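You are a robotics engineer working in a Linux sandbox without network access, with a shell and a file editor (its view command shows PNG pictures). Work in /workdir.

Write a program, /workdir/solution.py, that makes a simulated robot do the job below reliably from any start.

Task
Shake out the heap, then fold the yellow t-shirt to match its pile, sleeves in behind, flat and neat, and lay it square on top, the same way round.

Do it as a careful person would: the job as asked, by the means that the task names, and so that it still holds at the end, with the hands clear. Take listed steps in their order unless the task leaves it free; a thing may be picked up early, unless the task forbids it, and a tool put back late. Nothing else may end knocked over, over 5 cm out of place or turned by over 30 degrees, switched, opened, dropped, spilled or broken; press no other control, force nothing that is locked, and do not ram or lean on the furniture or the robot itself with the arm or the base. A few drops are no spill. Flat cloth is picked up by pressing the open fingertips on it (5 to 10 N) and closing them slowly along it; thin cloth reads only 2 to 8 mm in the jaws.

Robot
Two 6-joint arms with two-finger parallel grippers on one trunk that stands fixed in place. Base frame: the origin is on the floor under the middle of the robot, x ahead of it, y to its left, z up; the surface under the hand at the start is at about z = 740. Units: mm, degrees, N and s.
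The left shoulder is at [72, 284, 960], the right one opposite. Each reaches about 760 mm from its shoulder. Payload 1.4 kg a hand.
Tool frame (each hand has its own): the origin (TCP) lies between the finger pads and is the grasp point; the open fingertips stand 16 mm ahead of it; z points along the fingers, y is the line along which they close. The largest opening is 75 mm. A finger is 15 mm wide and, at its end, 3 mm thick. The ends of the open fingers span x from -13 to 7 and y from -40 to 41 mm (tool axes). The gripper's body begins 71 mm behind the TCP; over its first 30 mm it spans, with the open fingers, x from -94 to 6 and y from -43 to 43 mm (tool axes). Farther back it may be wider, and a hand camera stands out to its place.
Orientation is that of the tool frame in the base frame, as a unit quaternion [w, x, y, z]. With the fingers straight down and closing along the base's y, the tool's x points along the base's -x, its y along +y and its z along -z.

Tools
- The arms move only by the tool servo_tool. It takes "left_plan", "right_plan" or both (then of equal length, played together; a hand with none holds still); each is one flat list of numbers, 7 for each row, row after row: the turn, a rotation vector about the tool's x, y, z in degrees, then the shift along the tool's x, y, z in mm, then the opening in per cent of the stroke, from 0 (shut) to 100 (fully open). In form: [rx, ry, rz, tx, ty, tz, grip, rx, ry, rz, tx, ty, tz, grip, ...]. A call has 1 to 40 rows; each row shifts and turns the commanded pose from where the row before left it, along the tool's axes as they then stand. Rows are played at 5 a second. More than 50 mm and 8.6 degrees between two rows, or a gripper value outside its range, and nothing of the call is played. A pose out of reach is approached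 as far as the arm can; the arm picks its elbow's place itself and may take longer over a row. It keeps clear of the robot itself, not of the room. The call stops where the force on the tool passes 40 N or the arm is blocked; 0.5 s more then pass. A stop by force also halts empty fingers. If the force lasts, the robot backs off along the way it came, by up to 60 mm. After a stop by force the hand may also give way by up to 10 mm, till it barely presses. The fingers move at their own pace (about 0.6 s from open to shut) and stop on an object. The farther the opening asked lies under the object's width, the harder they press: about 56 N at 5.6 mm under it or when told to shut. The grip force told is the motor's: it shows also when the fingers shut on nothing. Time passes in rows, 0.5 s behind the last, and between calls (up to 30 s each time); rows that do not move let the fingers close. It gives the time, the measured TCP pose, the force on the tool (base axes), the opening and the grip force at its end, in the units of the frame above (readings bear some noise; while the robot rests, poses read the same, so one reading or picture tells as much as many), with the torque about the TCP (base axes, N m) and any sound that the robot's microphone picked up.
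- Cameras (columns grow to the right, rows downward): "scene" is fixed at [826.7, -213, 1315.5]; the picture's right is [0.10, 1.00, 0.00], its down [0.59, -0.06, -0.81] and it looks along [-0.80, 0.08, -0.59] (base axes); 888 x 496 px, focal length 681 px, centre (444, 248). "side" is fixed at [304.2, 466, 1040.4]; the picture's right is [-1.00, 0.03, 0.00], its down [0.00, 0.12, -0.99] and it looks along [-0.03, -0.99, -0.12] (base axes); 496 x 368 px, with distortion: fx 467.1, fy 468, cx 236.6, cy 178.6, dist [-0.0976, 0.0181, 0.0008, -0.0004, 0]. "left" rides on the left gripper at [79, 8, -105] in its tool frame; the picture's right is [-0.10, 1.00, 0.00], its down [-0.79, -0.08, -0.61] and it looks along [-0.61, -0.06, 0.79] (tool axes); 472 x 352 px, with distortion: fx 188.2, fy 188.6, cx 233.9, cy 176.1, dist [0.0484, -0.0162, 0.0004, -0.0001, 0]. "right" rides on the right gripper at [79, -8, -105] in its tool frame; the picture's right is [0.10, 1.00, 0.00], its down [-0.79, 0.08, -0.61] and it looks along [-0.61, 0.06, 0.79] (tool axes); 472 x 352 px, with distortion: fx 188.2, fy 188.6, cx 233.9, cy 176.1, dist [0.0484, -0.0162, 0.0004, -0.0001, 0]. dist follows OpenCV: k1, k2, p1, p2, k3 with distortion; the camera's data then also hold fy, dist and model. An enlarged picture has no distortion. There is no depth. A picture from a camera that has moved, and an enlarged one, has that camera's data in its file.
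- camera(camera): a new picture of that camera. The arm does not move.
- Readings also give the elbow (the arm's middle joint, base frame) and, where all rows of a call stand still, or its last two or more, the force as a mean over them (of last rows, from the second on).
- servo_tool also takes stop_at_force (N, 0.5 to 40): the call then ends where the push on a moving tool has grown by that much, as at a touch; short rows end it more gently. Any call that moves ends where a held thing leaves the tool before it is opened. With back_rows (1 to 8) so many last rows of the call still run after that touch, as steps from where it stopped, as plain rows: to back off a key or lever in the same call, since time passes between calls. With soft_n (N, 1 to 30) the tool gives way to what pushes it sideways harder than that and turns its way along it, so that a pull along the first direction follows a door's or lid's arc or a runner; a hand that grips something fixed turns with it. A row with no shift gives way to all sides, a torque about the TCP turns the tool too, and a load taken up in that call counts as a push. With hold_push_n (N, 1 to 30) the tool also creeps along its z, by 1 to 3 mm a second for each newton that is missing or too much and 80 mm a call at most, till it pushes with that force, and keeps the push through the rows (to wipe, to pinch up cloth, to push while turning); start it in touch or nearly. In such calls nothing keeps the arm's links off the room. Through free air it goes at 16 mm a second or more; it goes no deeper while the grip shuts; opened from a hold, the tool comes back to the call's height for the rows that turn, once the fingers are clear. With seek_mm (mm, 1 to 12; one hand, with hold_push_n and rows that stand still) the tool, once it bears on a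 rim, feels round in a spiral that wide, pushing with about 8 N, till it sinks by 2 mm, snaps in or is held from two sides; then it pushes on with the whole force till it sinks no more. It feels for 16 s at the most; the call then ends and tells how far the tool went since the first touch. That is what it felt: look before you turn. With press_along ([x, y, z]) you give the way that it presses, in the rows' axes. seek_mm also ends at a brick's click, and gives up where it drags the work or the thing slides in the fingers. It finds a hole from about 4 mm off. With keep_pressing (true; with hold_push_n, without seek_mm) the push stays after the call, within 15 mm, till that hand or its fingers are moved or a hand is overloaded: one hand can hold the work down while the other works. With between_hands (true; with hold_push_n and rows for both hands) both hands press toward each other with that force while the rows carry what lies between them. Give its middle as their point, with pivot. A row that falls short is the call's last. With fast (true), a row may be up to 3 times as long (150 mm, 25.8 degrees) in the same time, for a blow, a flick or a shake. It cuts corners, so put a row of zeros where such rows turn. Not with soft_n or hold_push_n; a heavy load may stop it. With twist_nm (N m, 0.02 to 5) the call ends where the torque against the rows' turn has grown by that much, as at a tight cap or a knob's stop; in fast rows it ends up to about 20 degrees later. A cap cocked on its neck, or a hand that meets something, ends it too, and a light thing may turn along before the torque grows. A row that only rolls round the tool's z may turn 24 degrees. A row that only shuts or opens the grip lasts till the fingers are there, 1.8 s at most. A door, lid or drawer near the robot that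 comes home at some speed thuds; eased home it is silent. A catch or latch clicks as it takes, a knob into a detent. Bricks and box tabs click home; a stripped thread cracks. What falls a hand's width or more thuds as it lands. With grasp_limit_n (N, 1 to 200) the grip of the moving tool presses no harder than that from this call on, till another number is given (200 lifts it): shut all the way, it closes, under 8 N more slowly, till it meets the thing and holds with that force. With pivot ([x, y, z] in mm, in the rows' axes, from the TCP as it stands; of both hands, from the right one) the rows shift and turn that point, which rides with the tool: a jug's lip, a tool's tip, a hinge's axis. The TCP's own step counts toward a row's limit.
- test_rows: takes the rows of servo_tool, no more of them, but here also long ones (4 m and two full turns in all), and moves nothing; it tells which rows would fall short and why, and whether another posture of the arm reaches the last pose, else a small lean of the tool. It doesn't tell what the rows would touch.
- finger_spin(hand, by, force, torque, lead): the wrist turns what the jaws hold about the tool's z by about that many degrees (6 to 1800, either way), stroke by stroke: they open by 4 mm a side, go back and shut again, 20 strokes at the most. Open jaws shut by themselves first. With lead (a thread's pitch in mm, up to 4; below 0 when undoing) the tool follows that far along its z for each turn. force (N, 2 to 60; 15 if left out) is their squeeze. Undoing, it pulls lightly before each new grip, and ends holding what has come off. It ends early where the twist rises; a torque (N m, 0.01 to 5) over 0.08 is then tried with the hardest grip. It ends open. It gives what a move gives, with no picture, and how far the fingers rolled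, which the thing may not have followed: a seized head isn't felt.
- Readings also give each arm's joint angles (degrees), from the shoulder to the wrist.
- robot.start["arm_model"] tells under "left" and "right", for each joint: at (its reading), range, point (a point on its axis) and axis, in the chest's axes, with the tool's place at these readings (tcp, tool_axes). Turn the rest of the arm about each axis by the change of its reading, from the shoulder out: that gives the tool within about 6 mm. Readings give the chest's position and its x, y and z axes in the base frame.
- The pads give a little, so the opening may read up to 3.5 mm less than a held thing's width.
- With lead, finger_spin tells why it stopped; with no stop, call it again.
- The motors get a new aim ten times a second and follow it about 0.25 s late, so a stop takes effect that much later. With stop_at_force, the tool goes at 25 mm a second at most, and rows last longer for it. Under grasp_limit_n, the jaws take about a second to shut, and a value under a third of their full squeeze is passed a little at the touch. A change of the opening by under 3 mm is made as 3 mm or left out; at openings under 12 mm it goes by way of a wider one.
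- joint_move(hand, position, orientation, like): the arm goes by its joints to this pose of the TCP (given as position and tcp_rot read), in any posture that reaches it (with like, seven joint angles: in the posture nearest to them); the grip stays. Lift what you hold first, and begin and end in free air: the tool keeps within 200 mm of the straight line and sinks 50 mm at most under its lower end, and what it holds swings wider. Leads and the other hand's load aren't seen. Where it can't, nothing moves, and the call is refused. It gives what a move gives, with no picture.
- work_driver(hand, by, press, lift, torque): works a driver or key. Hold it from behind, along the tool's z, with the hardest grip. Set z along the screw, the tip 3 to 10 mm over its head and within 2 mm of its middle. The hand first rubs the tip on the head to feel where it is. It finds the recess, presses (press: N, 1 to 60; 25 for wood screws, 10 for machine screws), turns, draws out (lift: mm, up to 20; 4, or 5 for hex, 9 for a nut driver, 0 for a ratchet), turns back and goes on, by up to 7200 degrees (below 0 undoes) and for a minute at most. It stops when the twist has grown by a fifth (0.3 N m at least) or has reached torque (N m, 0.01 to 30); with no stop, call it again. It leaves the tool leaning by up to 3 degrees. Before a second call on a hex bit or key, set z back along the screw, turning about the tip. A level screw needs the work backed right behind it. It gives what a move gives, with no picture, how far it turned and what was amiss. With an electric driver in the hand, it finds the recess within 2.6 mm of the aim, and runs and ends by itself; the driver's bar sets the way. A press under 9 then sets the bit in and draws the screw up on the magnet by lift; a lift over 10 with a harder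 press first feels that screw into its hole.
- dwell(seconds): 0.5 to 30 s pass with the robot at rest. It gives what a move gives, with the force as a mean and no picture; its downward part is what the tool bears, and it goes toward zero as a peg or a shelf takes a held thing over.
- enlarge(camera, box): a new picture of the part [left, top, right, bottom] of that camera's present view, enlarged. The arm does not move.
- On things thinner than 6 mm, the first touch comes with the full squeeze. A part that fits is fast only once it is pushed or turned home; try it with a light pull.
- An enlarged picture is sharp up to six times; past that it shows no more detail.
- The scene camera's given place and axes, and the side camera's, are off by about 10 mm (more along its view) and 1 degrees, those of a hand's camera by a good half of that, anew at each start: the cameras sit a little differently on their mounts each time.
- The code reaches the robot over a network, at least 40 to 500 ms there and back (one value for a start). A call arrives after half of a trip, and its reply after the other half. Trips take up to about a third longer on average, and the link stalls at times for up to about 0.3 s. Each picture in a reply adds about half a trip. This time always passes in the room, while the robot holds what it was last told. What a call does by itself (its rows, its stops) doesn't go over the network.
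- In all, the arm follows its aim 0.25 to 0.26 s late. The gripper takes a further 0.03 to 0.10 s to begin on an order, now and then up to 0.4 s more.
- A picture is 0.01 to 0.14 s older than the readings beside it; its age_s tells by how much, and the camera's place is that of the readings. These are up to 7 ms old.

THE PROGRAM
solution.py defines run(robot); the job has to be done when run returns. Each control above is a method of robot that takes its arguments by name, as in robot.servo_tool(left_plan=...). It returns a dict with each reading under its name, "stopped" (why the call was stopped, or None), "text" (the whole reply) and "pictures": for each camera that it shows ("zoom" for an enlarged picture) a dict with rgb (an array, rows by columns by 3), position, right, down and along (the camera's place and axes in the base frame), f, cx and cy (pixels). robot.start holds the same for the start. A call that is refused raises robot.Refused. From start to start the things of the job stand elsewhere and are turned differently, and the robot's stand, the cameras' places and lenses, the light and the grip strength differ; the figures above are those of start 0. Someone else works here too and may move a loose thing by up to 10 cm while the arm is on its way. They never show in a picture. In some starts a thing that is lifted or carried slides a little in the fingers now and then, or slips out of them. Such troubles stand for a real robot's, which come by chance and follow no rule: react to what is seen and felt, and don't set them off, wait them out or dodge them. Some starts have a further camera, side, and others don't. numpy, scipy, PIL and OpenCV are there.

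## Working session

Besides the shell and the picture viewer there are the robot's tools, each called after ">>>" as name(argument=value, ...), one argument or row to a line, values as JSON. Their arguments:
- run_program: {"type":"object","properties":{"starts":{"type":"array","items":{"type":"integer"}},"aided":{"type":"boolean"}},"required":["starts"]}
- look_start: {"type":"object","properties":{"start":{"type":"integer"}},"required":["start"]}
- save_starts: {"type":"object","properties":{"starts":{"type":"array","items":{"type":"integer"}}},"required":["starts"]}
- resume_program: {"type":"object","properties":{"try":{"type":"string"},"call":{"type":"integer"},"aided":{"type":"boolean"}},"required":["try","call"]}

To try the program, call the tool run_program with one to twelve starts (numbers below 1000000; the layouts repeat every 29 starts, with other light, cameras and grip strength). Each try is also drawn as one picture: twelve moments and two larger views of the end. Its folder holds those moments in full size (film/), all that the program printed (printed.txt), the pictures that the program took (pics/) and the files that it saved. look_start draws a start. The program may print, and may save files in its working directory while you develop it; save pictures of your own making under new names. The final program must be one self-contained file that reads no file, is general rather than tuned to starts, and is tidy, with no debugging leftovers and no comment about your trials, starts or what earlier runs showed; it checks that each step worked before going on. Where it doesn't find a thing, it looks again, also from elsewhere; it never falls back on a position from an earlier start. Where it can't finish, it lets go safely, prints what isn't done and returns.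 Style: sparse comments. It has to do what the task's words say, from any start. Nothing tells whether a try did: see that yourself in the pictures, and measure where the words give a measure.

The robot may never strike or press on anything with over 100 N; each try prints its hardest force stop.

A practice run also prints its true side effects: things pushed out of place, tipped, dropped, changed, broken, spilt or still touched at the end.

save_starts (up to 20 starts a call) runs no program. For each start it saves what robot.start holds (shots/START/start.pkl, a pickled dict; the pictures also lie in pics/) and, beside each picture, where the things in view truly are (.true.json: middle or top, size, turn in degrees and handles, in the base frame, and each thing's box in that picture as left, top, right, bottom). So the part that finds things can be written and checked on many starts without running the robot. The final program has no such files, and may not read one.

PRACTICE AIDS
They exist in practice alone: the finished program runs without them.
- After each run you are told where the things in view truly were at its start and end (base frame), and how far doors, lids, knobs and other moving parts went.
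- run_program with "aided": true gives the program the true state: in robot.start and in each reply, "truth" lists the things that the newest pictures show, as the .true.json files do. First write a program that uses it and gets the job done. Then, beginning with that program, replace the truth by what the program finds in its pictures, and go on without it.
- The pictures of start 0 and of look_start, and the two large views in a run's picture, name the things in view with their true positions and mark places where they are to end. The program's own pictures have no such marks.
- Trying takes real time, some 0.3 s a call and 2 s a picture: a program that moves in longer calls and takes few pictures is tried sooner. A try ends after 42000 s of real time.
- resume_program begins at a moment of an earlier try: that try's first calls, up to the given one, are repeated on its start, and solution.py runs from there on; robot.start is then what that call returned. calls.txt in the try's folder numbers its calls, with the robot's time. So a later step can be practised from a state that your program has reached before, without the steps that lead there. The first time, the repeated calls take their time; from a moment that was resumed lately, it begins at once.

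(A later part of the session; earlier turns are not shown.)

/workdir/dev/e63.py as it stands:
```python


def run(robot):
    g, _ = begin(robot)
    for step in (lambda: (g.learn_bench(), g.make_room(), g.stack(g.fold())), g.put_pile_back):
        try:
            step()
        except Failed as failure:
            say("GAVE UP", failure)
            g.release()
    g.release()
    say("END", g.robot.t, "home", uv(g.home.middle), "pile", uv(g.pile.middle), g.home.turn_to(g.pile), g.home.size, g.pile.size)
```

```bash
cd /workdir/dev && wc -l p_*.py dv.py e63.py && cat p_geo.py p_rig.py
```

```text
  289 p_geo.py
  298 p_hands.py
  450 p_job.py
  193 p_rig.py
  271 p_see.py
  177 dv.py
   12 e63.py
 1690 total
import copy
import itertools
import re
from collections import namedtuple
from contextlib import suppress

import cv2
import numpy as np
from scipy import ndimage
from scipy.optimize import least_squares, minimize
from scipy.spatial.distance import cdist
from scipy.spatial.transform import Rotation

TABLE = 740.0
X, Y, UP = np.eye(3)
BASE = {"left": np.array([60.0, 300.0, 960.0]), "right": np.array([60.0, -300.0, 960.0])}
UPPER, FORE, ELBOW_KINK = 264.0, 252.2, 13.76
LINKS = np.array([[0, 0, UPPER], [-60.0, 0, 245.0], [0, 0, 74.0]])
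# A hand's position is the point between its fingertips; all offsets are in tool axes.
TCP_TO_TIP = np.array([-3.0, 0.0, 16.0])
WRIST_TO_TIP = np.array([41.0, 0.0, 182.4])
FINGERTIPS = np.array([[7.3, -40.0, 0.0], [7.3, 40.0, 0.0]])


class Failed(Exception):
    pass


class Stopped(Failed):
    pass


class OutOfReach(Failed):
    pass


# ---------------------------------------------------------------- geometry

def unit(v):
    v = np.asarray(v, float)
    return v / (np.linalg.norm(v) + 1e-12)


def rot(axis, deg):
    if np.ndim(deg):
        return turned(np.outer(deg, unit(axis)))
    return cv2.Rodrigues(unit(axis) * np.radians(deg))[0]


def rotvec(R):
    return np.degrees(Rotation.from_matrix(R).as_rotvec())


def turned(deg):
    return Rotation.from_rotvec(np.radians(deg)).as_matrix()


def heading(v):
    return np.degrees(np.arctan2(v[1], v[0]))


def toward(deg):
    return np.array([np.cos(np.radians(deg)), np.sin(np.radians(deg))])


def wrap(deg, period=360.0):
    return (deg + period / 2) % period - period / 2


def left_of(v):
    return np.array([-v[1], v[0]])


def at(xy, height=0.0):
    return np.array([xy[0], xy[1], TABLE + height])


def radial(hand, p):
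    return heading(np.asarray(p[:2]) - BASE[hand][:2])


def axes_of(hand, p, stance):
    """Tool axes for a stance: (lean outward from straight down, lean sideways, roll)."""
    lean, side, roll = stance
    return rot(UP, radial(hand, p)) @ rot(Y, 180 - lean) @ rot(X, -side) @ rot(UP, roll)


def stance_of(hand, p, R):
    M = rot(UP, -radial(hand, p)) @ R
    lean = np.degrees(np.arctan2(M[0, 2], -M[2, 2]))
    return np.array([lean, np.degrees(np.arcsin(np.clip(M[1, 2], -1, 1))), np.degrees(np.arctan2(M[1, 0], M[1, 1]))])


def forward(hand, q):
    R = rot(UP, q[0])
    p = BASE[hand] + R @ [20.0, 0, 0]
    for angle, link in zip(q[1:4], LINKS):
        R = R @ rot(Y, angle)
        p = p + R @ link
    R = R @ rot(X, -q[4]) @ rot(UP, q[5])
    return p + R @ WRIST_TO_TIP, R


def inverse(hand, p, R):
    """Joint angles for a pose (or many), and by how many mm the arm could still stretch."""
    wx, wy, wz = (p - R @ WRIST_TO_TIP - BASE[hand]).T
    base = np.arctan2(wy, wx)
    x, y, up = np.moveaxis(R, (-2, -1), (0, 1))
    out, across = x * np.cos(base) + y * np.sin(base), y * np.cos(base) - x * np.sin(base)
    pitch = np.arctan2(out[2], up[2]) % (2 * np.pi)
    r = np.hypot(wx, wy) - 20 - 74 * np.sin(pitch)
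    h = wz - 74 * np.cos(pitch)
    d = np.hypot(r, h)
    bend = np.arccos(np.clip((d * d - UPPER ** 2 - FORE ** 2) / (2 * UPPER * FORE), -1, 1))
    shoulder = np.arctan2(r, h) - np.arctan2(FORE * np.sin(bend), UPPER + FORE * np.cos(bend))
    elbow = bend + np.radians(ELBOW_KINK)
    unrolled = out * np.cos(pitch) - up * np.sin(pitch)
    wrist = pitch - shoulder - elbow, np.arcsin(np.clip(across[2], -1, 1)), np.arctan2(-unrolled[1], unrolled[0])
    return np.degrees([base, shoulder, elbow, *wrist]), UPPER + FORE - d


def slack(hand, p, R):
    """Margin to the nearest limit of reach or of a joint; negative when out of reach."""
    q, spare = inverse(hand, p, R)
    return np.min([0.7 * spare, 118 - q[1], q[1] + 55, 155 - q[2], 88 - abs(q[3]), 88 - abs(q[4]), 116 - abs(q[5])], axis=0)


# ---------------------------------------------------------------- cameras

def orthonormal(M):
    u, _, vt = np.linalg.svd(M)
    return u @ vt


def nominal_mount(hand):
    s = 1.0 if hand == "left" else -1.0
    axes = np.array([[-0.0995 * s, 0.995, 0.0], [-0.787, -0.079 * s, -0.612], [-0.609, -0.061 * s, 0.791]])
    return np.array([82.0, 7.5 * s, -121.0]), orthonormal(axes.T)


class View:
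    def __init__(self, picture, hand):
        self.hand = hand
        self.rgb = np.ascontiguousarray(picture["rgb"])
        self.K = np.array([[picture["f"], 0, picture["cx"]], [0, picture.get("fy", picture["f"]), picture["cy"]], [0, 0, 1.0]])
        self.dist = np.zeros(5) if picture.get("dist") is None else np.asarray(picture["dist"], float)
        self.p = np.asarray(picture["position"], float)
        self.R = orthonormal(np.column_stack([picture["right"], picture["down"], picture["along"]]))
        place, axes = nominal_mount(hand)
        tool = self.R @ axes.T
        self.q = inverse(hand, self.p - tool @ place, tool)[0]

    def project(self, points):
        c = (np.asarray(points, float) - self.p) @ self.R
        z = np.maximum(c[..., 2], 1e-6)
        x, y = c[..., 0] / z, c[..., 1] / z
        r2 = x * x + y * y
        k1, k2, p1, p2 = self.dist[:4]
        s = 1 + k1 * r2 + k2 * r2 * r2
        u = self.K[0, 0] * (x * s + 2 * p1 * x * y + p2 * (r2 + 2 * x * x)) + self.K[0, 2]
        v = self.K[1, 1] * (y * s + p1 * (r2 + 2 * y * y) + 2 * p2 * x * y) + self.K[1, 2]
        return np.where((r2 < 2.6)[..., None], np.stack([u, v], -1), -1000.0)

    def bearings(self, pixels):
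        xy = cv2.undistortPoints(np.asarray(pixels, float).reshape(-1, 1, 2), self.K, self.dist).reshape(-1, 2)
        b = np.column_stack([xy, np.ones(len(xy))])
        return b / np.linalg.norm(b, axis=1, keepdims=True)

    def on_plane(self, pixels, height=0.0):
        rays = self.bearings(pixels) @ self.R.T if len(pixels) else np.zeros((0, 3))
        return self.p[:2] + rays[:, :2] * ((TABLE + height - self.p[2]) / np.minimum(rays[:, 2:], -1e-3))


class Calibration:
    """Joint offsets, sag under gravity and the camera's seat, found from the hand's own pictures."""

    SPREAD = np.r_[1.5, 0.03, 0.8, 1.8, 1.5, 3.5, [7.0] * 3, [0.4] * 3, 0.02, [0.15] * 3]
    MEAN = np.r_[np.zeros(14), 0.6, -0.55]

    def __init__(self, hand):
        self.hand = hand
        self.x = self.MEAN.copy()
        self.clear = self.colour = None

    def error(self, q):
        s, e, w, yaw = np.radians(q[1:5])
        hand = np.sin(s + e + w) * np.cos(yaw)
        fore = np.sin(s + e - 0.24) + 0.4 * hand
        load = np.array([np.sin(s) + 0.7 * fore, fore, hand, -np.cos(s + e + w) * np.sin(yaw)])
        return self.x[:6] + np.r_[0.0, self.x[12:] * load, 0.0]

    def true_pose(self, p, R):
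        q = inverse(self.hand, p, R)[0]
        return forward(self.hand, q + self.error(q))

    def read_pose(self, p, R):
        q = inverse(self.hand, p, R)[0]
        return forward(self.hand, q - self.error(q))

    def mount(self):
        place, axes = nominal_mount(self.hand)
        return place + self.x[6:9], turned(self.x[9:12]) @ axes

    def correct(self, view):
        p, R = forward(self.hand, view.q + self.error(view.q))
        place, axes = self.mount()
        view.p, view.R, view.clear, view.colour = p + R @ place, R @ axes, self.clear, self.colour
        return view


def calibrate(cals, views):
    """Fits both arms at once so that their pictures agree; the right arm's base defines the frame."""
    tips = {}
    for hand, cal in cals.items():
        own = [v for v in views if v.hand == hand]
        gripper = gripper_mask(own)
        cal.clear = ndimage.binary_erosion(~gripper, iterations=4)
        cal.colour = table_colour(own, cal.clear)
        tips[hand] = own[0].bearings(fingertips(gripper))
    i, j, a, b = matches(views, cals)

    def residuals(x):
        rest = [x[len(x) // 2] * 50]
        for (hand, cal), part in zip(cals.items(), np.split(x, 2)):
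            cal.x = part
            place, axes = cal.mount()
            rest += [*np.cross(FINGERTIPS - place, tips[hand] @ axes.T).ravel() * 3, *(part - cal.MEAN) / cal.SPREAD * 3]
        for v in views:
            cals[v.hand].correct(v)
        P, R = np.array([v.p for v in views]), np.array([v.R for v in views])
        ra, rb = np.einsum("nij,nj->ni", R[i], a), np.einsum("nij,nj->ni", R[j], b)
        na, nb = np.cross(P[i] - P[j], ra), np.cross(P[i] - P[j], rb)
        return 190 * np.sum(na * rb, 1) / np.sqrt(np.sum(na * na + nb * nb, 1) + 1), rest

    x = np.tile(Calibration.MEAN, 2)
    for scale in (4.0, 1.5, 0.7):
        def robust(x):
            off, rest = residuals(x)
            return np.r_[np.sign(off) * scale * np.sqrt(np.log1p((off / scale) ** 2)), rest]
        x = least_squares(robust, x, x_scale=np.tile(Calibration.SPREAD, 2), max_nfev=8).x
    return np.percentile(np.abs(residuals(x)[0]), 40)


def gripper_mask(views):
    """The hand's own parts: what is dark in all the views and joins the lower edge, but not the upper third."""
    light = np.percentile([cv2.GaussianBlur(v.rgb, (3, 3), 0).max(2) for v in views], 85, axis=0)
    h, w = light.shape
    own, room = np.percentile(light[-h // 4:, w // 3:-w // 3], 35), np.percentile(light[:h // 3], 30)
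    for share in (0.48, 0.4, 0.32, 0.24, 0.16):
        labels, _ = ndimage.label(light < own + share * (room - own))
        mask = ndimage.binary_fill_holes(labels == np.bincount(labels[-h // 5:, w // 3:-w // 3].ravel())[1:].argmax() + 1)
        if not mask[:h // 3].any():
            apart = np.abs(np.diff(fingertips(mask), axis=0))[0]
            if 0.42 < apart[0] / views[0].K[0, 0] < 0.75 and 0.03 < apart[1] / apart[0] < 0.15:
                return mask
    raise Failed("a hand camera does not show its fingers")


def fingertips(gripper):
    top = np.where(gripper.any(0), gripper.argmax(0), len(gripper))
    middle = int(np.mean(np.nonzero(top < top.min() + 60)))
    tips = []
    for side in (np.arange(middle), np.arange(middle, len(top))):
        row = top[side].min()
        tips.append([side[top[side] <= row + 2].mean(), row - 1.0])
    return np.array(tips)


def matches(views, cals):
    sift = cv2.SIFT_create(1200, contrastThreshold=0.008)
    found = []
    for v in views:
        points, d = sift.detectAndCompute(cv2.cvtColor(v.rgb, cv2.COLOR_RGB2GRAY), cals[v.hand].clear.astype(np.uint8))
        found.append((v.bearings(np.array([k.pt for k in points]) - 0.25), np.sqrt(d / d.sum(1, keepdims=True))))
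    pairs = []
    for i, (bi, di) in enumerate(found):
        for j, (bj, dj) in enumerate(found[:i]):
            m = np.array([(a.queryIdx, a.trainIdx) for a, b in cv2.BFMatcher().knnMatch(di, dj, k=2) if a.distance < 0.78 * b.distance])
            if len(m) < 12:
                continue
            a, b = bi[m[:, 0]], bj[m[:, 1]]
            _, good = cv2.findEssentialMat(a[:, :2] / a[:, 2:], b[:, :2] / b[:, 2:], np.eye(3), cv2.RANSAC, 0.999, 1 / 190)
            if good is not None and good.sum() >= 10:
                keep = np.nonzero(good.ravel())[0]
                keep = keep[::1 + len(keep) // 50]
                pairs += [(i, j, a[k], b[k]) for k in keep]
    if len(pairs) < 100:
        raise Failed("too few landmarks to calibrate the hand camera")
    return [np.array(column) for column in zip(*pairs)]


# ---------------------------------------------------------------- moving

BULK = np.array([[82.0, 0, -121], [9, -30, -87], [9, 30, -87], [-80, -30, -90], [-80, 30, -90]])
LEANS = np.array([1.5 * k * sign for k in range(70) for sign in (1, -1)])
BEAM = 175.0
SPHERES = np.array([[-41.0, 0, -140], [-41, 0, -105], [0, 0, -55], [0, 0, -12], [75, 0, -121], [30, 0, -121]])
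RADII = np.r_[[63.0] * 24, 58, 58, 32, 24, 30, 28]


def reachable(hand, p, R, front=None):
    """Whether the arm takes these poses with its camera and body clear of the table and of the beam that bears the arms."""
    parts = np.asarray(p)[..., None, :] + BULK @ np.swapaxes(R, -1, -2)
    clear = parts[..., 2] > min(TABLE, np.min(p[..., 2])) + 18
    if front is not None:
        clear |= parts[..., :2] @ front[:2] < front[2] - 35
    clear &= (parts[..., 0] > BEAM) | (parts[..., 2] > 930)
    return (slack(hand, p, R) >= 3) & clear.all(-1)


def lean_for(hand, p, stance, front):
    """The stance, leaning as nearly as it does, in which the arm reaches p; None if there is none."""
    side, roll = np.clip(stance[1:], [-75, -108], [75, 108])
    leans = np.clip(stance[0] + LEANS, -50, 100)
    good = reachable(hand, p, axes_of(hand, p, (leans, side, roll)), front)
    return np.array([leans[good.argmax()], side, roll]) if good.any() else None


def within_reach(hand, p, stance, front):
    """The nearest pose that the arm reaches: first by leaning the tool, then by falling short."""
    p = np.array(p, float)
    for _ in range(80):
        found = lean_for(hand, p, stance, front)
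        if found is not None:
            return p, found
        out = p - BASE[hand]
        p = p + 4 * (X if p[0] < BEAM + 40 else unit(out) * np.sign(400 - np.linalg.norm(out)))
    raise Failed("a pose lies out of reach")


def skeleton(hand, p, R):
    """The middles of spheres that cover the arm and the hand."""
    q = inverse(hand, p, R)[0]
    M = rot(UP, q[0])
    joints = [BASE[hand] - 70 * UP, BASE[hand] + 20 * M[:, 0]]
    for angle, link in zip(q[1:4], LINKS):
        M = M @ rot(Y, angle)
        joints.append(joints[-1] + M @ link)
    return np.vstack([*np.linspace(joints[:-1], joints[1:], 6), p + SPHERES @ R.T])


def clearance(arms):
    return (cdist(*arms) - RADII - RADII[:, None]).min()


def gap(poses):
    return clearance([skeleton(h, *poses[h]) for h in BASE])


def polar(hand, head, radius, z):
    return np.r_[BASE[hand][:2] + radius * toward(head), z]


class Rig:
    def __init__(self, robot):
        self.robot, self.last = robot, robot.start
        self.cal = {h: Calibration(h) for h in BASE}
        self.front = None
        self.command = {h: self.reading(h) for h in BASE}
        self.grip = {h: min(100.0, robot.start[h + "_opening"] / 0.75) for h in BASE}

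    def reading(self, hand):
        w, x, y, z = self.last[hand + "_tcp_rot"]
        R = Rotation.from_quat([x, y, z, w]).as_matrix()
        return self.last[hand + "_position"] + R @ TCP_TO_TIP, R

    def position(self, hand):
        return self.cal[hand].true_pose(*self.reading(hand))[0]

    def target(self, hand):
        p, R = self.cal[hand].true_pose(*self.command[hand])
        return p, stance_of(hand, p, R)

    def lag(self, hand):
        return self.position(hand) - self.target(hand)[0]

    def force(self, hand):
        return np.array(self.last[hand + "_ft_force"], float)

    def opening(self, hand):
        return self.last[hand + "_opening"]

    def plan(self, paths, speed, turn):
        """Pose and grip of each hand, step by step. A path's points are (position, stance, grip); None keeps the one before."""
        now, steps = {h: np.r_[(*self.target(h), self.grip[h])] for h in paths}, []
        for points in zip(*paths.values()):
            ends = {}
            for h, (p, stance, grip, *_) in zip(paths, points):
                p, stance = within_reach(h, now[h][:3] if p is None else p, now[h][3:6] if stance is None else stance, self.front)
                ends[h] = np.r_[p, stance, now[h][6] if grip is None else grip]
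            count = max([1, *points[0][3:]] + [np.linalg.norm((ends[h] - now[h])[:3]) / speed for h in paths]
                        + [(np.linalg.norm((ends[h] - now[h])[3:6])) / turn for h in paths])
            for k in np.linspace(0, 1, int(np.ceil(count - 0.05)) + 1)[1:]:
                steps.append({})
                for h in paths:
                    state = now[h] + k * (ends[h] - now[h])
                    p, stance = within_reach(h, state[:3], state[3:6], self.front)
                    steps[-1][h] = self.cal[h].read_pose(p, axes_of(h, p, stance)), state[6]
                if gap({**self.command, **{h: pose for h, (pose, _) in steps[-1].items()}}) < min(-25, gap(self.command) - 5):
                    raise Stopped("the arms would come too close")
            now = ends
        return steps

    def rows(self, steps):
        """The steps split as finely as the robot asks, and the servo rows for as many as one call takes."""
        now, fine, rows = dict(self.command), [], {h: [] for h in steps[0]}
        for step in steps:
            moves = {h: (p - now[h][0], rotvec(now[h][1].T @ R)) for h, ((p, R), _) in step.items()}
            parts = 1 + int(np.max(np.linalg.norm(list(moves.values()), axis=2) / [140, 25]))
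            for _ in range(parts):
                for h, move in moves.items():
                    (p, R), (shift, spin) = now[h], np.divide(move, parts)
                    rows[h].append([*spin, *(R.T @ shift + TCP_TO_TIP - turned(spin) @ TCP_TO_TIP), step[h][1]])
                    now[h] = p + shift, R @ turned(spin)
                fine.append({h: (now[h], step[h][1]) for h in step})
        return fine, {h + "_plan": np.ravel(r[:40]).tolist() for h, r in rows.items()}

    def possible(self, **paths):
        try:
            return "fall short" not in self.robot.test_rows(**self.rows(self.plan(paths, 110.0, 24.0))[1])["text"]
        except (Failed, self.robot.Refused):
            return False

    def go(self, speed=60.0, turn=12.0, guard=None, **paths):
        """Moves one or both hands; raises Stopped if the motion is cut short."""
        steps = self.plan(paths, speed, turn)
        while steps:
            steps, plans = self.rows(steps)
            rows = np.reshape(list(plans.values()), (-1, 7))
            fast = np.linalg.norm(rows[:, :3], axis=1).max() > 8.5 or np.linalg.norm(rows[:, 3:6], axis=1).max() > 49
            self.last = self.robot.servo_tool(fast=bool(fast), **plans, **({"stop_at_force": guard} if guard else {}))
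            short = re.search(r"as far as the arm can: row (\d+).*short by ([\d.]+) mm", self.last["text"])
            done = min(int(short.group(1)) if short else 40, len(steps))
            for h, (pose, grip) in steps[done - 1].items():
                self.command[h], self.grip[h] = pose, grip
            if why := self.last["stopped"]:
                for h in paths:
                    self.grip[h] = 0.0 if self.opening(h) < 12 else min(100.0, self.opening(h) / 0.75)
                    self.settle(h)
                raise Stopped(why)
            for h in re.findall(r"(left|right) hand out of reach", self.last["text"]):
                self.settle(h)
            if short and float(short.group(2)) > 20:
                raise Stopped("a pose was out of reach")
            steps = steps[done:]

    def settle(self, hand):
        """Commands the pose in which the hand stands, since after a motion was cut short the command is not known."""
        self.command[hand] = self.reading(hand)
        with suppress(self.robot.Refused):
            self.last = self.robot.joint_move(hand=hand, position=self.last[hand + "_position"], orientation=self.last[hand + "_tcp_rot"],
                                              like=self.last[hand + "_joint angles"])

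    def view(self, hand):
        return self.cal[hand].correct(View(self.robot.camera(camera=hand)["pictures"][hand], hand))

    def look(self, hand, p, stance):
        self.go(**{hand: [(p, stance, 100), (None, None, None)]})
        return self.view(hand)

    def park(self, hand):
        self.go(**{hand: [(PARKED[hand], (10, 0, 0), 100)]})

    def calibrate(self):
        self.park("left")
        views = [self.look("right", polar("right", *pose[:3]), pose[3:]) for pose in SURVEY["right"]]
        self.park("right")
        views += [self.look("left", polar("left", *pose[:3]), pose[3:]) for pose in SURVEY["left"]]
        self.park("left")
        self.fit = calibrate(self.cal, views)
        return views


PARKED = {"left": np.array([310.0, 290.0, 985.0]), "right": np.array([280.0, -400.0, 995.0])}
# heading, radius, height; lean, side lean, roll
SURVEY = {
    "right": [(-30, 230, 985, 0, 0, 0), (-25, 330, 995, 5, 15, -50), (-22, 465, 955, 10, 20, -95), (-8, 545, 935, 25, 0, -60),
              (5, 570, 965, 35, -15, 0), (22, 485, 985, 22, -15, 50), (25, 365, 995, 10, -25, 95), (10, 265, 1025, 10, 0, 45),
              (0, 310, 1125, 32, 0, 0), (15, 175, 965, 15, 20, -20), (-15, 205, 925, 10, -20, 25), (0, 325, 925, -15, 0, 0)],
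    "left": [(-45, 385, 985, 15, 0, 0), (-42, 525, 965, 25, -20, 60), (-48, 590, 965, 35, -10, 100), (-55, 610, 950, 40, 10, 10),
             (-62, 550, 975, 28, 20, -50), (-62, 445, 1035, 25, 10, -95), (-55, 410, 1115, 38, -15, -20), (-52, 485, 895, 15, 0, 25)],
}
```

```bash
cd /workdir/dev && cat p_hands.py
```

```text
# ---------------------------------------------------------------- handling cloth

def tool_axes(closing, tilt=(0.0, 0.0)):
    """Fingers down and closing along a heading, then tilted by a horizontal vector of degrees."""
    return turned(np.r_[-left_of(tilt), 0]) @ rot(UP, closing - 90) @ rot(Y, 180)


SPAN, FLIP = 425.0, 25.0
Grip = namedtuple("Grip", "xy normal scoop tolerance turn", defaults=(0, 30.0, 0.0))
Bite = namedtuple("Bite", "p R opening shift scoop")


class Hands(Rig):
    shift, level = {}, 40.0

    def level_poses(self, hand, p, closings):
        """Poses at p with both fingertips level, for each closing heading and tilt, and how awkward each one is."""
        closing, tilt = (a.ravel() for a in np.meshgrid(closings, np.arange(-64, 65, 4.0), indexing="ij"))
        R = rot(UP, closing - 90) @ rot(Y, 180 - tilt)
        p = p + np.outer(7.5 * np.abs(np.sin(np.radians(tilt))), UP)
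        roll = inverse(hand, p, R)[0][5]
        good = reachable(hand, p, R, self.front) & (slack(hand, p - 20 * UP, R) > 3) & (slack(hand, p + 50 * UP, R) > 3) & (abs(roll) < 104)
        cost = (tilt / 35) ** 2 + (roll / 200) ** 2 + (np.maximum(BEAM + 70 - (p + R @ BULK[0])[:, 0], 0) / 30) ** 2
        return p, R, closing, roll, np.where(good, cost, np.inf)

    def pinch_poses(self, hand, grip):
        """Level poses that close along the grip's normal or near it and leave room to turn."""
        p, R, closing, roll, cost = self.level_poses(hand, at(grip.xy), heading(grip.normal) + np.arange(0, 360, 7.5))
        return p, R, cost + (wrap(closing - heading(grip.normal), 180) / grip.tolerance) ** 2 + (np.maximum(abs(roll - grip.turn) - 105, 0) / 30) ** 2

    def poses_like(self, hand, wanted, first, last):
        """Poses at last whose stance also reaches first, and how far each one is from the wanted axes."""
        stances = np.mgrid[-32:73:8, -48:49:8, -104:105:13].reshape(3, -1)
        before, R = (axes_of(hand, p, stances) for p in (first, last))
        parts = last + BULK @ np.swapaxes(R, 1, 2)
        grazing = (sample(grown(self.clutter, 35), parts[..., :2]) > 0) & (parts[..., 2] < TABLE + 120)
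        good = reachable(hand, first, before, self.front) & reachable(hand, last, R, self.front) & ~grazing.any(1)
        return np.tile(last, (len(R), 1)), R, np.where(good, np.sum((before - wanted) ** 2 * [1, 3, 1], axis=(1, 2)), np.inf)

    def choose_poses(self, options):
        """Of each hand's poses, the least awkward ones that keep the arms apart."""
        ranked = [[(cost[k], skeleton(h, p[k], R[k]), (p[k], R[k])) for k in np.argsort(cost)[:200] if np.isfinite(cost[k])]
                  for h, (p, R, cost) in options.items()]
        for option in sorted(itertools.product(*ranked), key=lambda poses: sum(pose[0] for pose in poses)):
            _, arms, poses = zip(*option)
            if len(arms) == 1 or clearance(arms) > 20:
                return dict(zip(options, poses))
        raise OutOfReach("the cloth lies out of reach")

    def bite(self, p, R, normal, scoop, deeper):
        """How to close on the cloth. The inner fingertip stays and pins it; in a scoop the outer one starts on the table beyond its edge."""
        way = R[:2, 1] * np.sign(R[:2, 1] @ normal + 1e-6)
        if not scoop:
            return Bite(p - np.r_[normal * deeper, 0], R, 26.0, -way * 11 * min(1.0, 2 * way @ normal), False)
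        rims = [min(54, to_rim(grown(self.mask, 4), p[:2], side * way)) for side in (1, -1)]
        if sum(rims) <= 60:
            return Bite(p + np.r_[way * (rims[0] - rims[1]) / 2 - normal * deeper, 0], R, sum(rims) + 10, np.zeros(2), True)
        way, outer, inner = way * np.sign(rims[1] - rims[0] + 1), min(*rims, 32) + 4 - deeper, scoop + deeper
        tilted = rot(np.r_[left_of(way), 0], 8 - deeper / 2) @ R
        return Bite(p + np.r_[way * (outer - inner) / 2, 3], tilted, outer + inner, -way * (outer + inner - 5) / 2, True)

    def approach(self, poses, grips, above):
        paths = {}
        for h, (p, stance) in poses.items():
            now = self.target(h)[0]
            lifted, over = (np.r_[now[:2], max(now[2], p[2] + 90)], None, None), (p + 90 * UP, stance, grips[h])
            paths[h] = [lifted, over if h == "right" else lifted, over, (p + above * UP, None, None)]
        self.go(speed=75, turn=16, **paths)

    def aim(self, hand, p, height):
        """The command that brings the hovering hand over p, by its own camera and its tracking error."""
        shift, agreement = misplacement(self.view(hand), self.mask, p[:2], height)
        lag, self.shift[hand] = self.lag(hand), shift
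        self.note("aim", hand, shift, agreement, lag)
        if agreement < 0.6:
            raise Failed("the cloth is not where it was seen")
        return p + np.r_[shift - lag[:2], 0]

    def depth(self, hand, p, extra):
        """How far below a surface the hand is commanded so as to press on it: the arm is softer the farther it reaches."""
        return np.interp(np.linalg.norm((p - BASE[hand])[:2]), [220, 350, 700], [4, 9 + extra, 24 + extra])

    def pressing(self, hand, p, depth):
        """The command that presses at p; a stretched arm would slide outward."""
        out = (p - BASE[hand])[:2]
        return p - np.r_[unit(out) * min(19, depth * np.interp(np.linalg.norm(out), [420, 560, 700], [0.1, 0.5, 0.62])), depth]

    def press(self, points, extra=0.0):
        """Sets the fingertips down until the soft arm gives way, and tells how deep each hand is then commanded."""
        depth = {h: self.depth(h, p, extra) for h, p in points.items()}
        paths = {h: [(p + 8 * UP, None, None), (self.pressing(h, p, depth[h]), None, None, 3)] for h, p in points.items()}
        for _ in range(4):
            self.go(speed=18, **paths)
            short = [h for h in points if self.lag(h)[2] < min(11, self.depth(h, points[h], 0) + 3) and self.force(h)[2] < 12]
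            if not short:
                break
            depth.update({h: 1.2 * depth[h] + 4 for h in short})
            paths = {h: [(self.pressing(h, p, depth[h]), None, None, 2)] for h, p in points.items()}
        return depth

    def pinch(self, **grips):
        """Takes the cloth at its edge; a hand that misses bites deeper, and at last with both fingertips on it."""
        chosen, empty = self.choose_poses({h: self.pinch_poses(h, grip) for h, grip in grips.items()}), list(grips)
        for deeper in (0, 7, 12):
            self.close_on({h: self.bite(*chosen[h], unit(grips[h].normal), grips[h].scoop * (deeper < 10), deeper) for h in empty})
            empty = [h for h in grips if self.opening(h) < 1.5]
            if not empty:
                return
        raise Failed("the fingers did not catch the cloth")

    def close_on(self, bites):
        width = {h: b.opening / 0.75 for h, b in bites.items()}
        meet = {h: np.r_[b.shift, 0] for h, b in bites.items()}
        camera = min((b.R @ BULK[0])[2] for b in bites.values())
        self.approach({h: (b.p, stance_of(h, b.p, b.R)) for h, b in bites.items()}, width, np.clip(85 - camera, 34, 70))
        points = {h: self.aim(h, b.p, 8 if b.scoop else 3) for h, b in bites.items()}
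        depth = self.press(points, 3)
        self.note("pressed", *points)
        lead = {h: b.scoop * abs(left_of((b.p - BASE[h])[:2]) @ unit(b.shift) / 600) ** 2 for h, b in bites.items()}
        steps = ((0.35, 0.6, 0), (0.7, 1, 2), (1, 0.8, 0), (1, 0.3, 3))
        self.go(**{h: [(self.pressing(h, p + meet[h] * (k + ahead * lead[h]), depth[h] + sink), None, width[h] * max(0, 1 - 1.2 * k))
                       for k, ahead, sink in steps] for h, p in points.items()})
        self.note("closed", *points)
        self.go(**{h: [(p + meet[h] + 12 * UP, None, 0)] for h, p in points.items()})
        self.note("pinched", *points)

    def holding(self, *hands):
        return all(self.opening(h) > 0.6 for h in hands)

    def tilted(self, hand, p, tilt, turn=0.0):
        """The stance at p that keeps the present closing heading, turned, and tilts the fingers."""
        return stance_of(hand, p, tool_axes(self.closing(hand) + turn, tilt))

    def let_go(self, width=36, **away):
        """Opens a little and draws the fingers off, each hand its given way, and up."""
        steps = ((2, 0, 0.6), (6, 0, 1), (22, 3, 1), (32, 20, 1), (34, 70, 1))
        self.go(**{h: [(self.target(h)[0] + np.r_[way * a, b], None, width * c) for a, b, c in steps] for h, way in away.items()})

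    def closing(self, hand):
        R = axes_of(hand, *self.target(hand))
        upright = turned(np.degrees(np.arccos(-R[2, 2])) * unit(np.cross(R[:, 2], -UP))) @ R
        return heading(upright[:2, 1])

    def upright(self, hand, p, closing, most=20):
        """A stance with the fingers down; the left hand leans away from the right arm when it comes near."""
        stance = stance_of(hand, p, tool_axes(closing))
        if hand == "right":
            return stance
        return 30, np.interp(p[:2] @ self.along, [-40, 100], [-25, 0]), np.clip(stance[2], -30, most)

    def pair(self, points, turn):
        """Poses for both hands close together, leaning apart as far as they must."""
        inward = unit((points["left"] - points["right"])[:2])
        for lean in range(0, 40, 4):
            stances = {"left": np.add(self.upright("left", points["left"], self.closing("left") + turn, 100), (lean, 0, 0)),
                       "right": self.tilted("right", points["right"], inward * lean, turn)}
            poses = {h: within_reach(h, points[h], stances[h], self.front) for h in BASE}
            if gap({h: (p, axes_of(h, p, stance)) for h, (p, stance) in poses.items()}) > 16:
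                break
        return {h: (*pose, None) for h, pose in poses.items()}

    def take_line(self):
        """Notes how far apart the hands hold the cloth and how they stand to the line between them."""
        line = (self.position("right") - self.position("left"))[:2]
        self.apart = np.linalg.norm(line)
        self.twist = {h: self.closing(h) - heading(line) for h in BASE}

    def line(self, middle, height, across):
        """Both hands holding the cloth along across, which points from the left hand to the right."""
        points = {h: at(middle + side * across * self.apart / 2, height) for h, side in zip(BASE, (-1, 1))}
        return {h: (p, self.upright(h, p, heading(across) + self.twist[h]), None) for h, p in points.items()}

    def both(self, rows):
        return {h: [row[h] for row in rows] for h in BASE}

    def stretch(self, middle, height, across, step):
        """Draws the hands apart until the cloth holds them back."""
        while self.apart < SPAN:
            self.apart = min(self.apart + step, SPAN)
            self.go(**self.both([self.line(middle, height, across)]))
            span = np.linalg.norm(self.position("left") - self.position("right"))
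            self.note("stretch", self.apart, span)
            if np.linalg.norm(self.target("left")[0] - self.target("right")[0]) > span + 16 or not self.holding(*BASE):
                self.apart = span + 2
                break

    def clear_left(self):
        p = self.target("left")[0]
        self.go(speed=90, turn=18, left=[(0.5 * (p + PARKED["left"]) + 30 * UP, (25, 0, 0), None), (PARKED["left"], (10, 0, 0), 100)])

    def turn_over(self, outward, goal, arch, floor=13):
        """Carries the edge in the right hand over to goal in an arch, turning the hand as the cloth turns."""
        start = self.position("right")[:2]
        turn = np.clip(-2 * wrap(self.closing("right") - heading(outward), 180), -60, 60)
        height = arch * np.linalg.norm(goal - start) / 2
        points = [at(start + (goal - start) * (1 - np.cos(a)) / 2, floor + max(0, height - floor + 3) * np.sin(a)) for a in np.radians([40, 70, 100, 130, 160, 180])]
        self.go(speed=35, turn=14, right=[(p, self.tilted("right", p, outward * 40 * k, turn * k), None) for p, k in zip(points, (0.1, 0.3, 0.55, 0.8, 1, 1))])
        self.note("folded", "right")
        self.let_go(right=-outward)

    def turn_over_with_both(self, down, pull, goals):
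        """Lifts the edge in both hands, draws the cloth back by pull, and carries the edge over to the goals."""
        flip = rot(np.r_[left_of(down), 0], FLIP)
        ends = self.choose_poses({h: self.poses_like(h, flip @ axes_of(h, *self.target(h)), at(goals[h], 20), at(goals[h] + 62 * down, 40)) for h in BASE})
        paths = {}
        for h, (end, R) in ends.items():
            start, stance = self.position(h)[:2] + pull, self.target(h)[1]
            way, change = goals[h] - start, stance_of(h, end, R) - stance
            paths[h] = [(at(start + 16 * down - back, 62), None, None) for back in (pull, 0)]
            for a in np.radians([65, 95, 125, 150, 168, 180]):
                share = (1 - np.cos(a)) / 2
                paths[h].append((at(start + way * share, 20 + (0.37 * way @ down - 20) * np.sin(a)), stance + change * share, None))
        self.go(speed=32, **paths)
        self.note("halved", *BASE)
        self.let_go(26, left=1.8 * down, right=1.8 * down)
        self.clear_left()

    def slide(self, start, goal, closing, turn, height=4.0, extra=3.0):
        """Presses the open fingertips on cloth and slides it over the table, turning it."""
        closings = np.arange(0, 360, 5.0)
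        steps = [self.level_poses("right", at(start + (goal - start) * k, height), closings + turn * k) for k in np.linspace(0, 1, 7)]
        costs = np.array([cost.reshape(len(closings), -1) for *_, cost in steps])
        rolls = np.take_along_axis(np.array([step[3] for step in steps]).reshape(costs.shape), costs.argmin(2)[..., None], 2)[..., 0]
        totals = costs.min(2).sum(0) + (wrap(closings - closing, 180) / 15) ** 2 + np.where(np.abs(np.diff(rolls, axis=0)).max(0) > 90, np.inf, 0)
        if np.isinf(totals.min()):
            raise OutOfReach("the cloth cannot be slid that far")
        picks = totals.argmin() * costs.shape[2] + costs[:, totals.argmin()].argmin(1)
        poses = [(p[k], stance_of("right", p[k], R[k])) for (p, R, *_), k in zip(steps, picks)]
        self.approach({"right": poses[0]}, {"right": 100}, 30)
        lag = self.lag("right") * [1, 1, 0]
        depth = self.press({"right": poses[0][0] - lag}, extra)["right"]
        self.note("pressed", "right")
        depths = depth * np.array([self.depth("right", p, extra) for p, _ in poses]) / self.depth("right", poses[0][0], extra)
        self.go(speed=22, turn=8, right=[(self.pressing("right", p, d), stance, None) for (p, stance), d in zip(poses[1:], depths[1:])])
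        self.go(right=[(self.target("right")[0] + np.r_[goal - self.position("right")[:2], 0], None, None)])
        self.note("slid", "right")
        self.go(right=[(at(goal, height + 15), None, None), (at(goal, height + 90), None, None)])

    def rise(self, *hands):
        low = [h for h in hands if self.target(h)[0][2] < TABLE + 110]
        if low:
            self.go(**{h: [(at(self.target(h)[0], 150), None, None)] for h in low})

    def draw(self, start, goal):
        """Draws the pile by the flat of a finger, pressing hard enough for all its shirts to come along, and feels its height."""
        out = start - BASE["right"][:2]
        p, way = at(start - unit(out) * np.clip(np.linalg.norm(out) - 705, 5, 50), self.level), np.r_[goal - start, 0]
        self.rise("right")
        self.go(right=[(p + 80 * UP, (58, 0, 90), 0), (p + 20 * UP, None, None)])
        self.press({"right": p}, 34)
        self.note("on pile", "right")
        end = self.position("right") + way + 6 * UP
        self.go(speed=16, right=[(self.target("right")[0] + way, None, None)])
        self.go(speed=16, right=[(self.target("right")[0] + (end - self.position("right")) * [1, 1, 0], None, None)])
        self.note("drawn", "right")
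        self.go(right=[(end + 12 * UP, None, None), (end + 110 * UP, (30, 0, 45), 100)])
        self.level = end[2] - TABLE

    def shunt(self, points):
        """Pushes along the table with the shut fingertips, through points with the way they face, and backs off."""
        roll = np.copysign(90, np.mean([wrap(heading(facing) - radial("right", xy)) for xy, facing in points]))

        def pose(xy, facing, short, height):
            reach = np.linalg.norm(xy - BASE["right"][:2])
            side = np.interp(reach, [520, 680], [26, 3]) * np.sin(np.radians(heading(facing) - radial("right", xy)))
            return at(xy - short * facing, height), (np.interp(reach, [450, 700], [32, 58]), side, roll), 0

        self.rise("right")
        self.go(right=[pose(*points[0], 50, 130), pose(*points[0], 42, 36)])
        self.go(speed=16, right=[pose(*points[0], 38, 12), pose(*points[0], 26, 7)])
        self.note("behind", "right")
        lag = self.lag("right")
        points = [(xy - lag[:2], facing) for xy, facing in points]
        with suppress(Stopped):
            self.go(speed=14, turn=5, guard=14, right=[pose(*point, 0, 5.5 - 0.8 * lag[2]) for point in points])
        self.note("pushed", "right")
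        end = min(points, key=lambda point: np.linalg.norm(point[0] - self.position("right")[:2]))[1]
        self.go(right=[pose(self.target("right")[0][:2], end, *back) for back in ((30, 12), (60, 60), (80, 150))])

    def survey(self, xy, near=-190, far=170):
        """Views from above of the table around xy."""
        head, radius = radial("right", xy), np.linalg.norm(xy - BASE["right"][:2])
        radii = np.clip(np.linspace(radius + near + 30, radius + far - 110, 3 if far - near > 300 else 2), 220, 500)
        self.rise("right")
        return [self.look("right", polar("right", head, r, 1000), (0, 0, 0)) for r in radii]

    def inspect(self, xy):
        """Two views of a small thing, from its left and from its right."""
        distance = np.linalg.norm(xy - BASE["right"][:2])
        radius, spread = np.clip(distance - 70, 240, 510), np.degrees(85 / distance)
        lean = np.interp(distance, [580, 760], [0, 22])
        self.rise("right")
        return [self.look("right", polar("right", radial("right", xy) + side * spread, radius, 1000), (lean, 0, 0)) for side in (-1, 1)]

    def note(self, *what):
        pass
```

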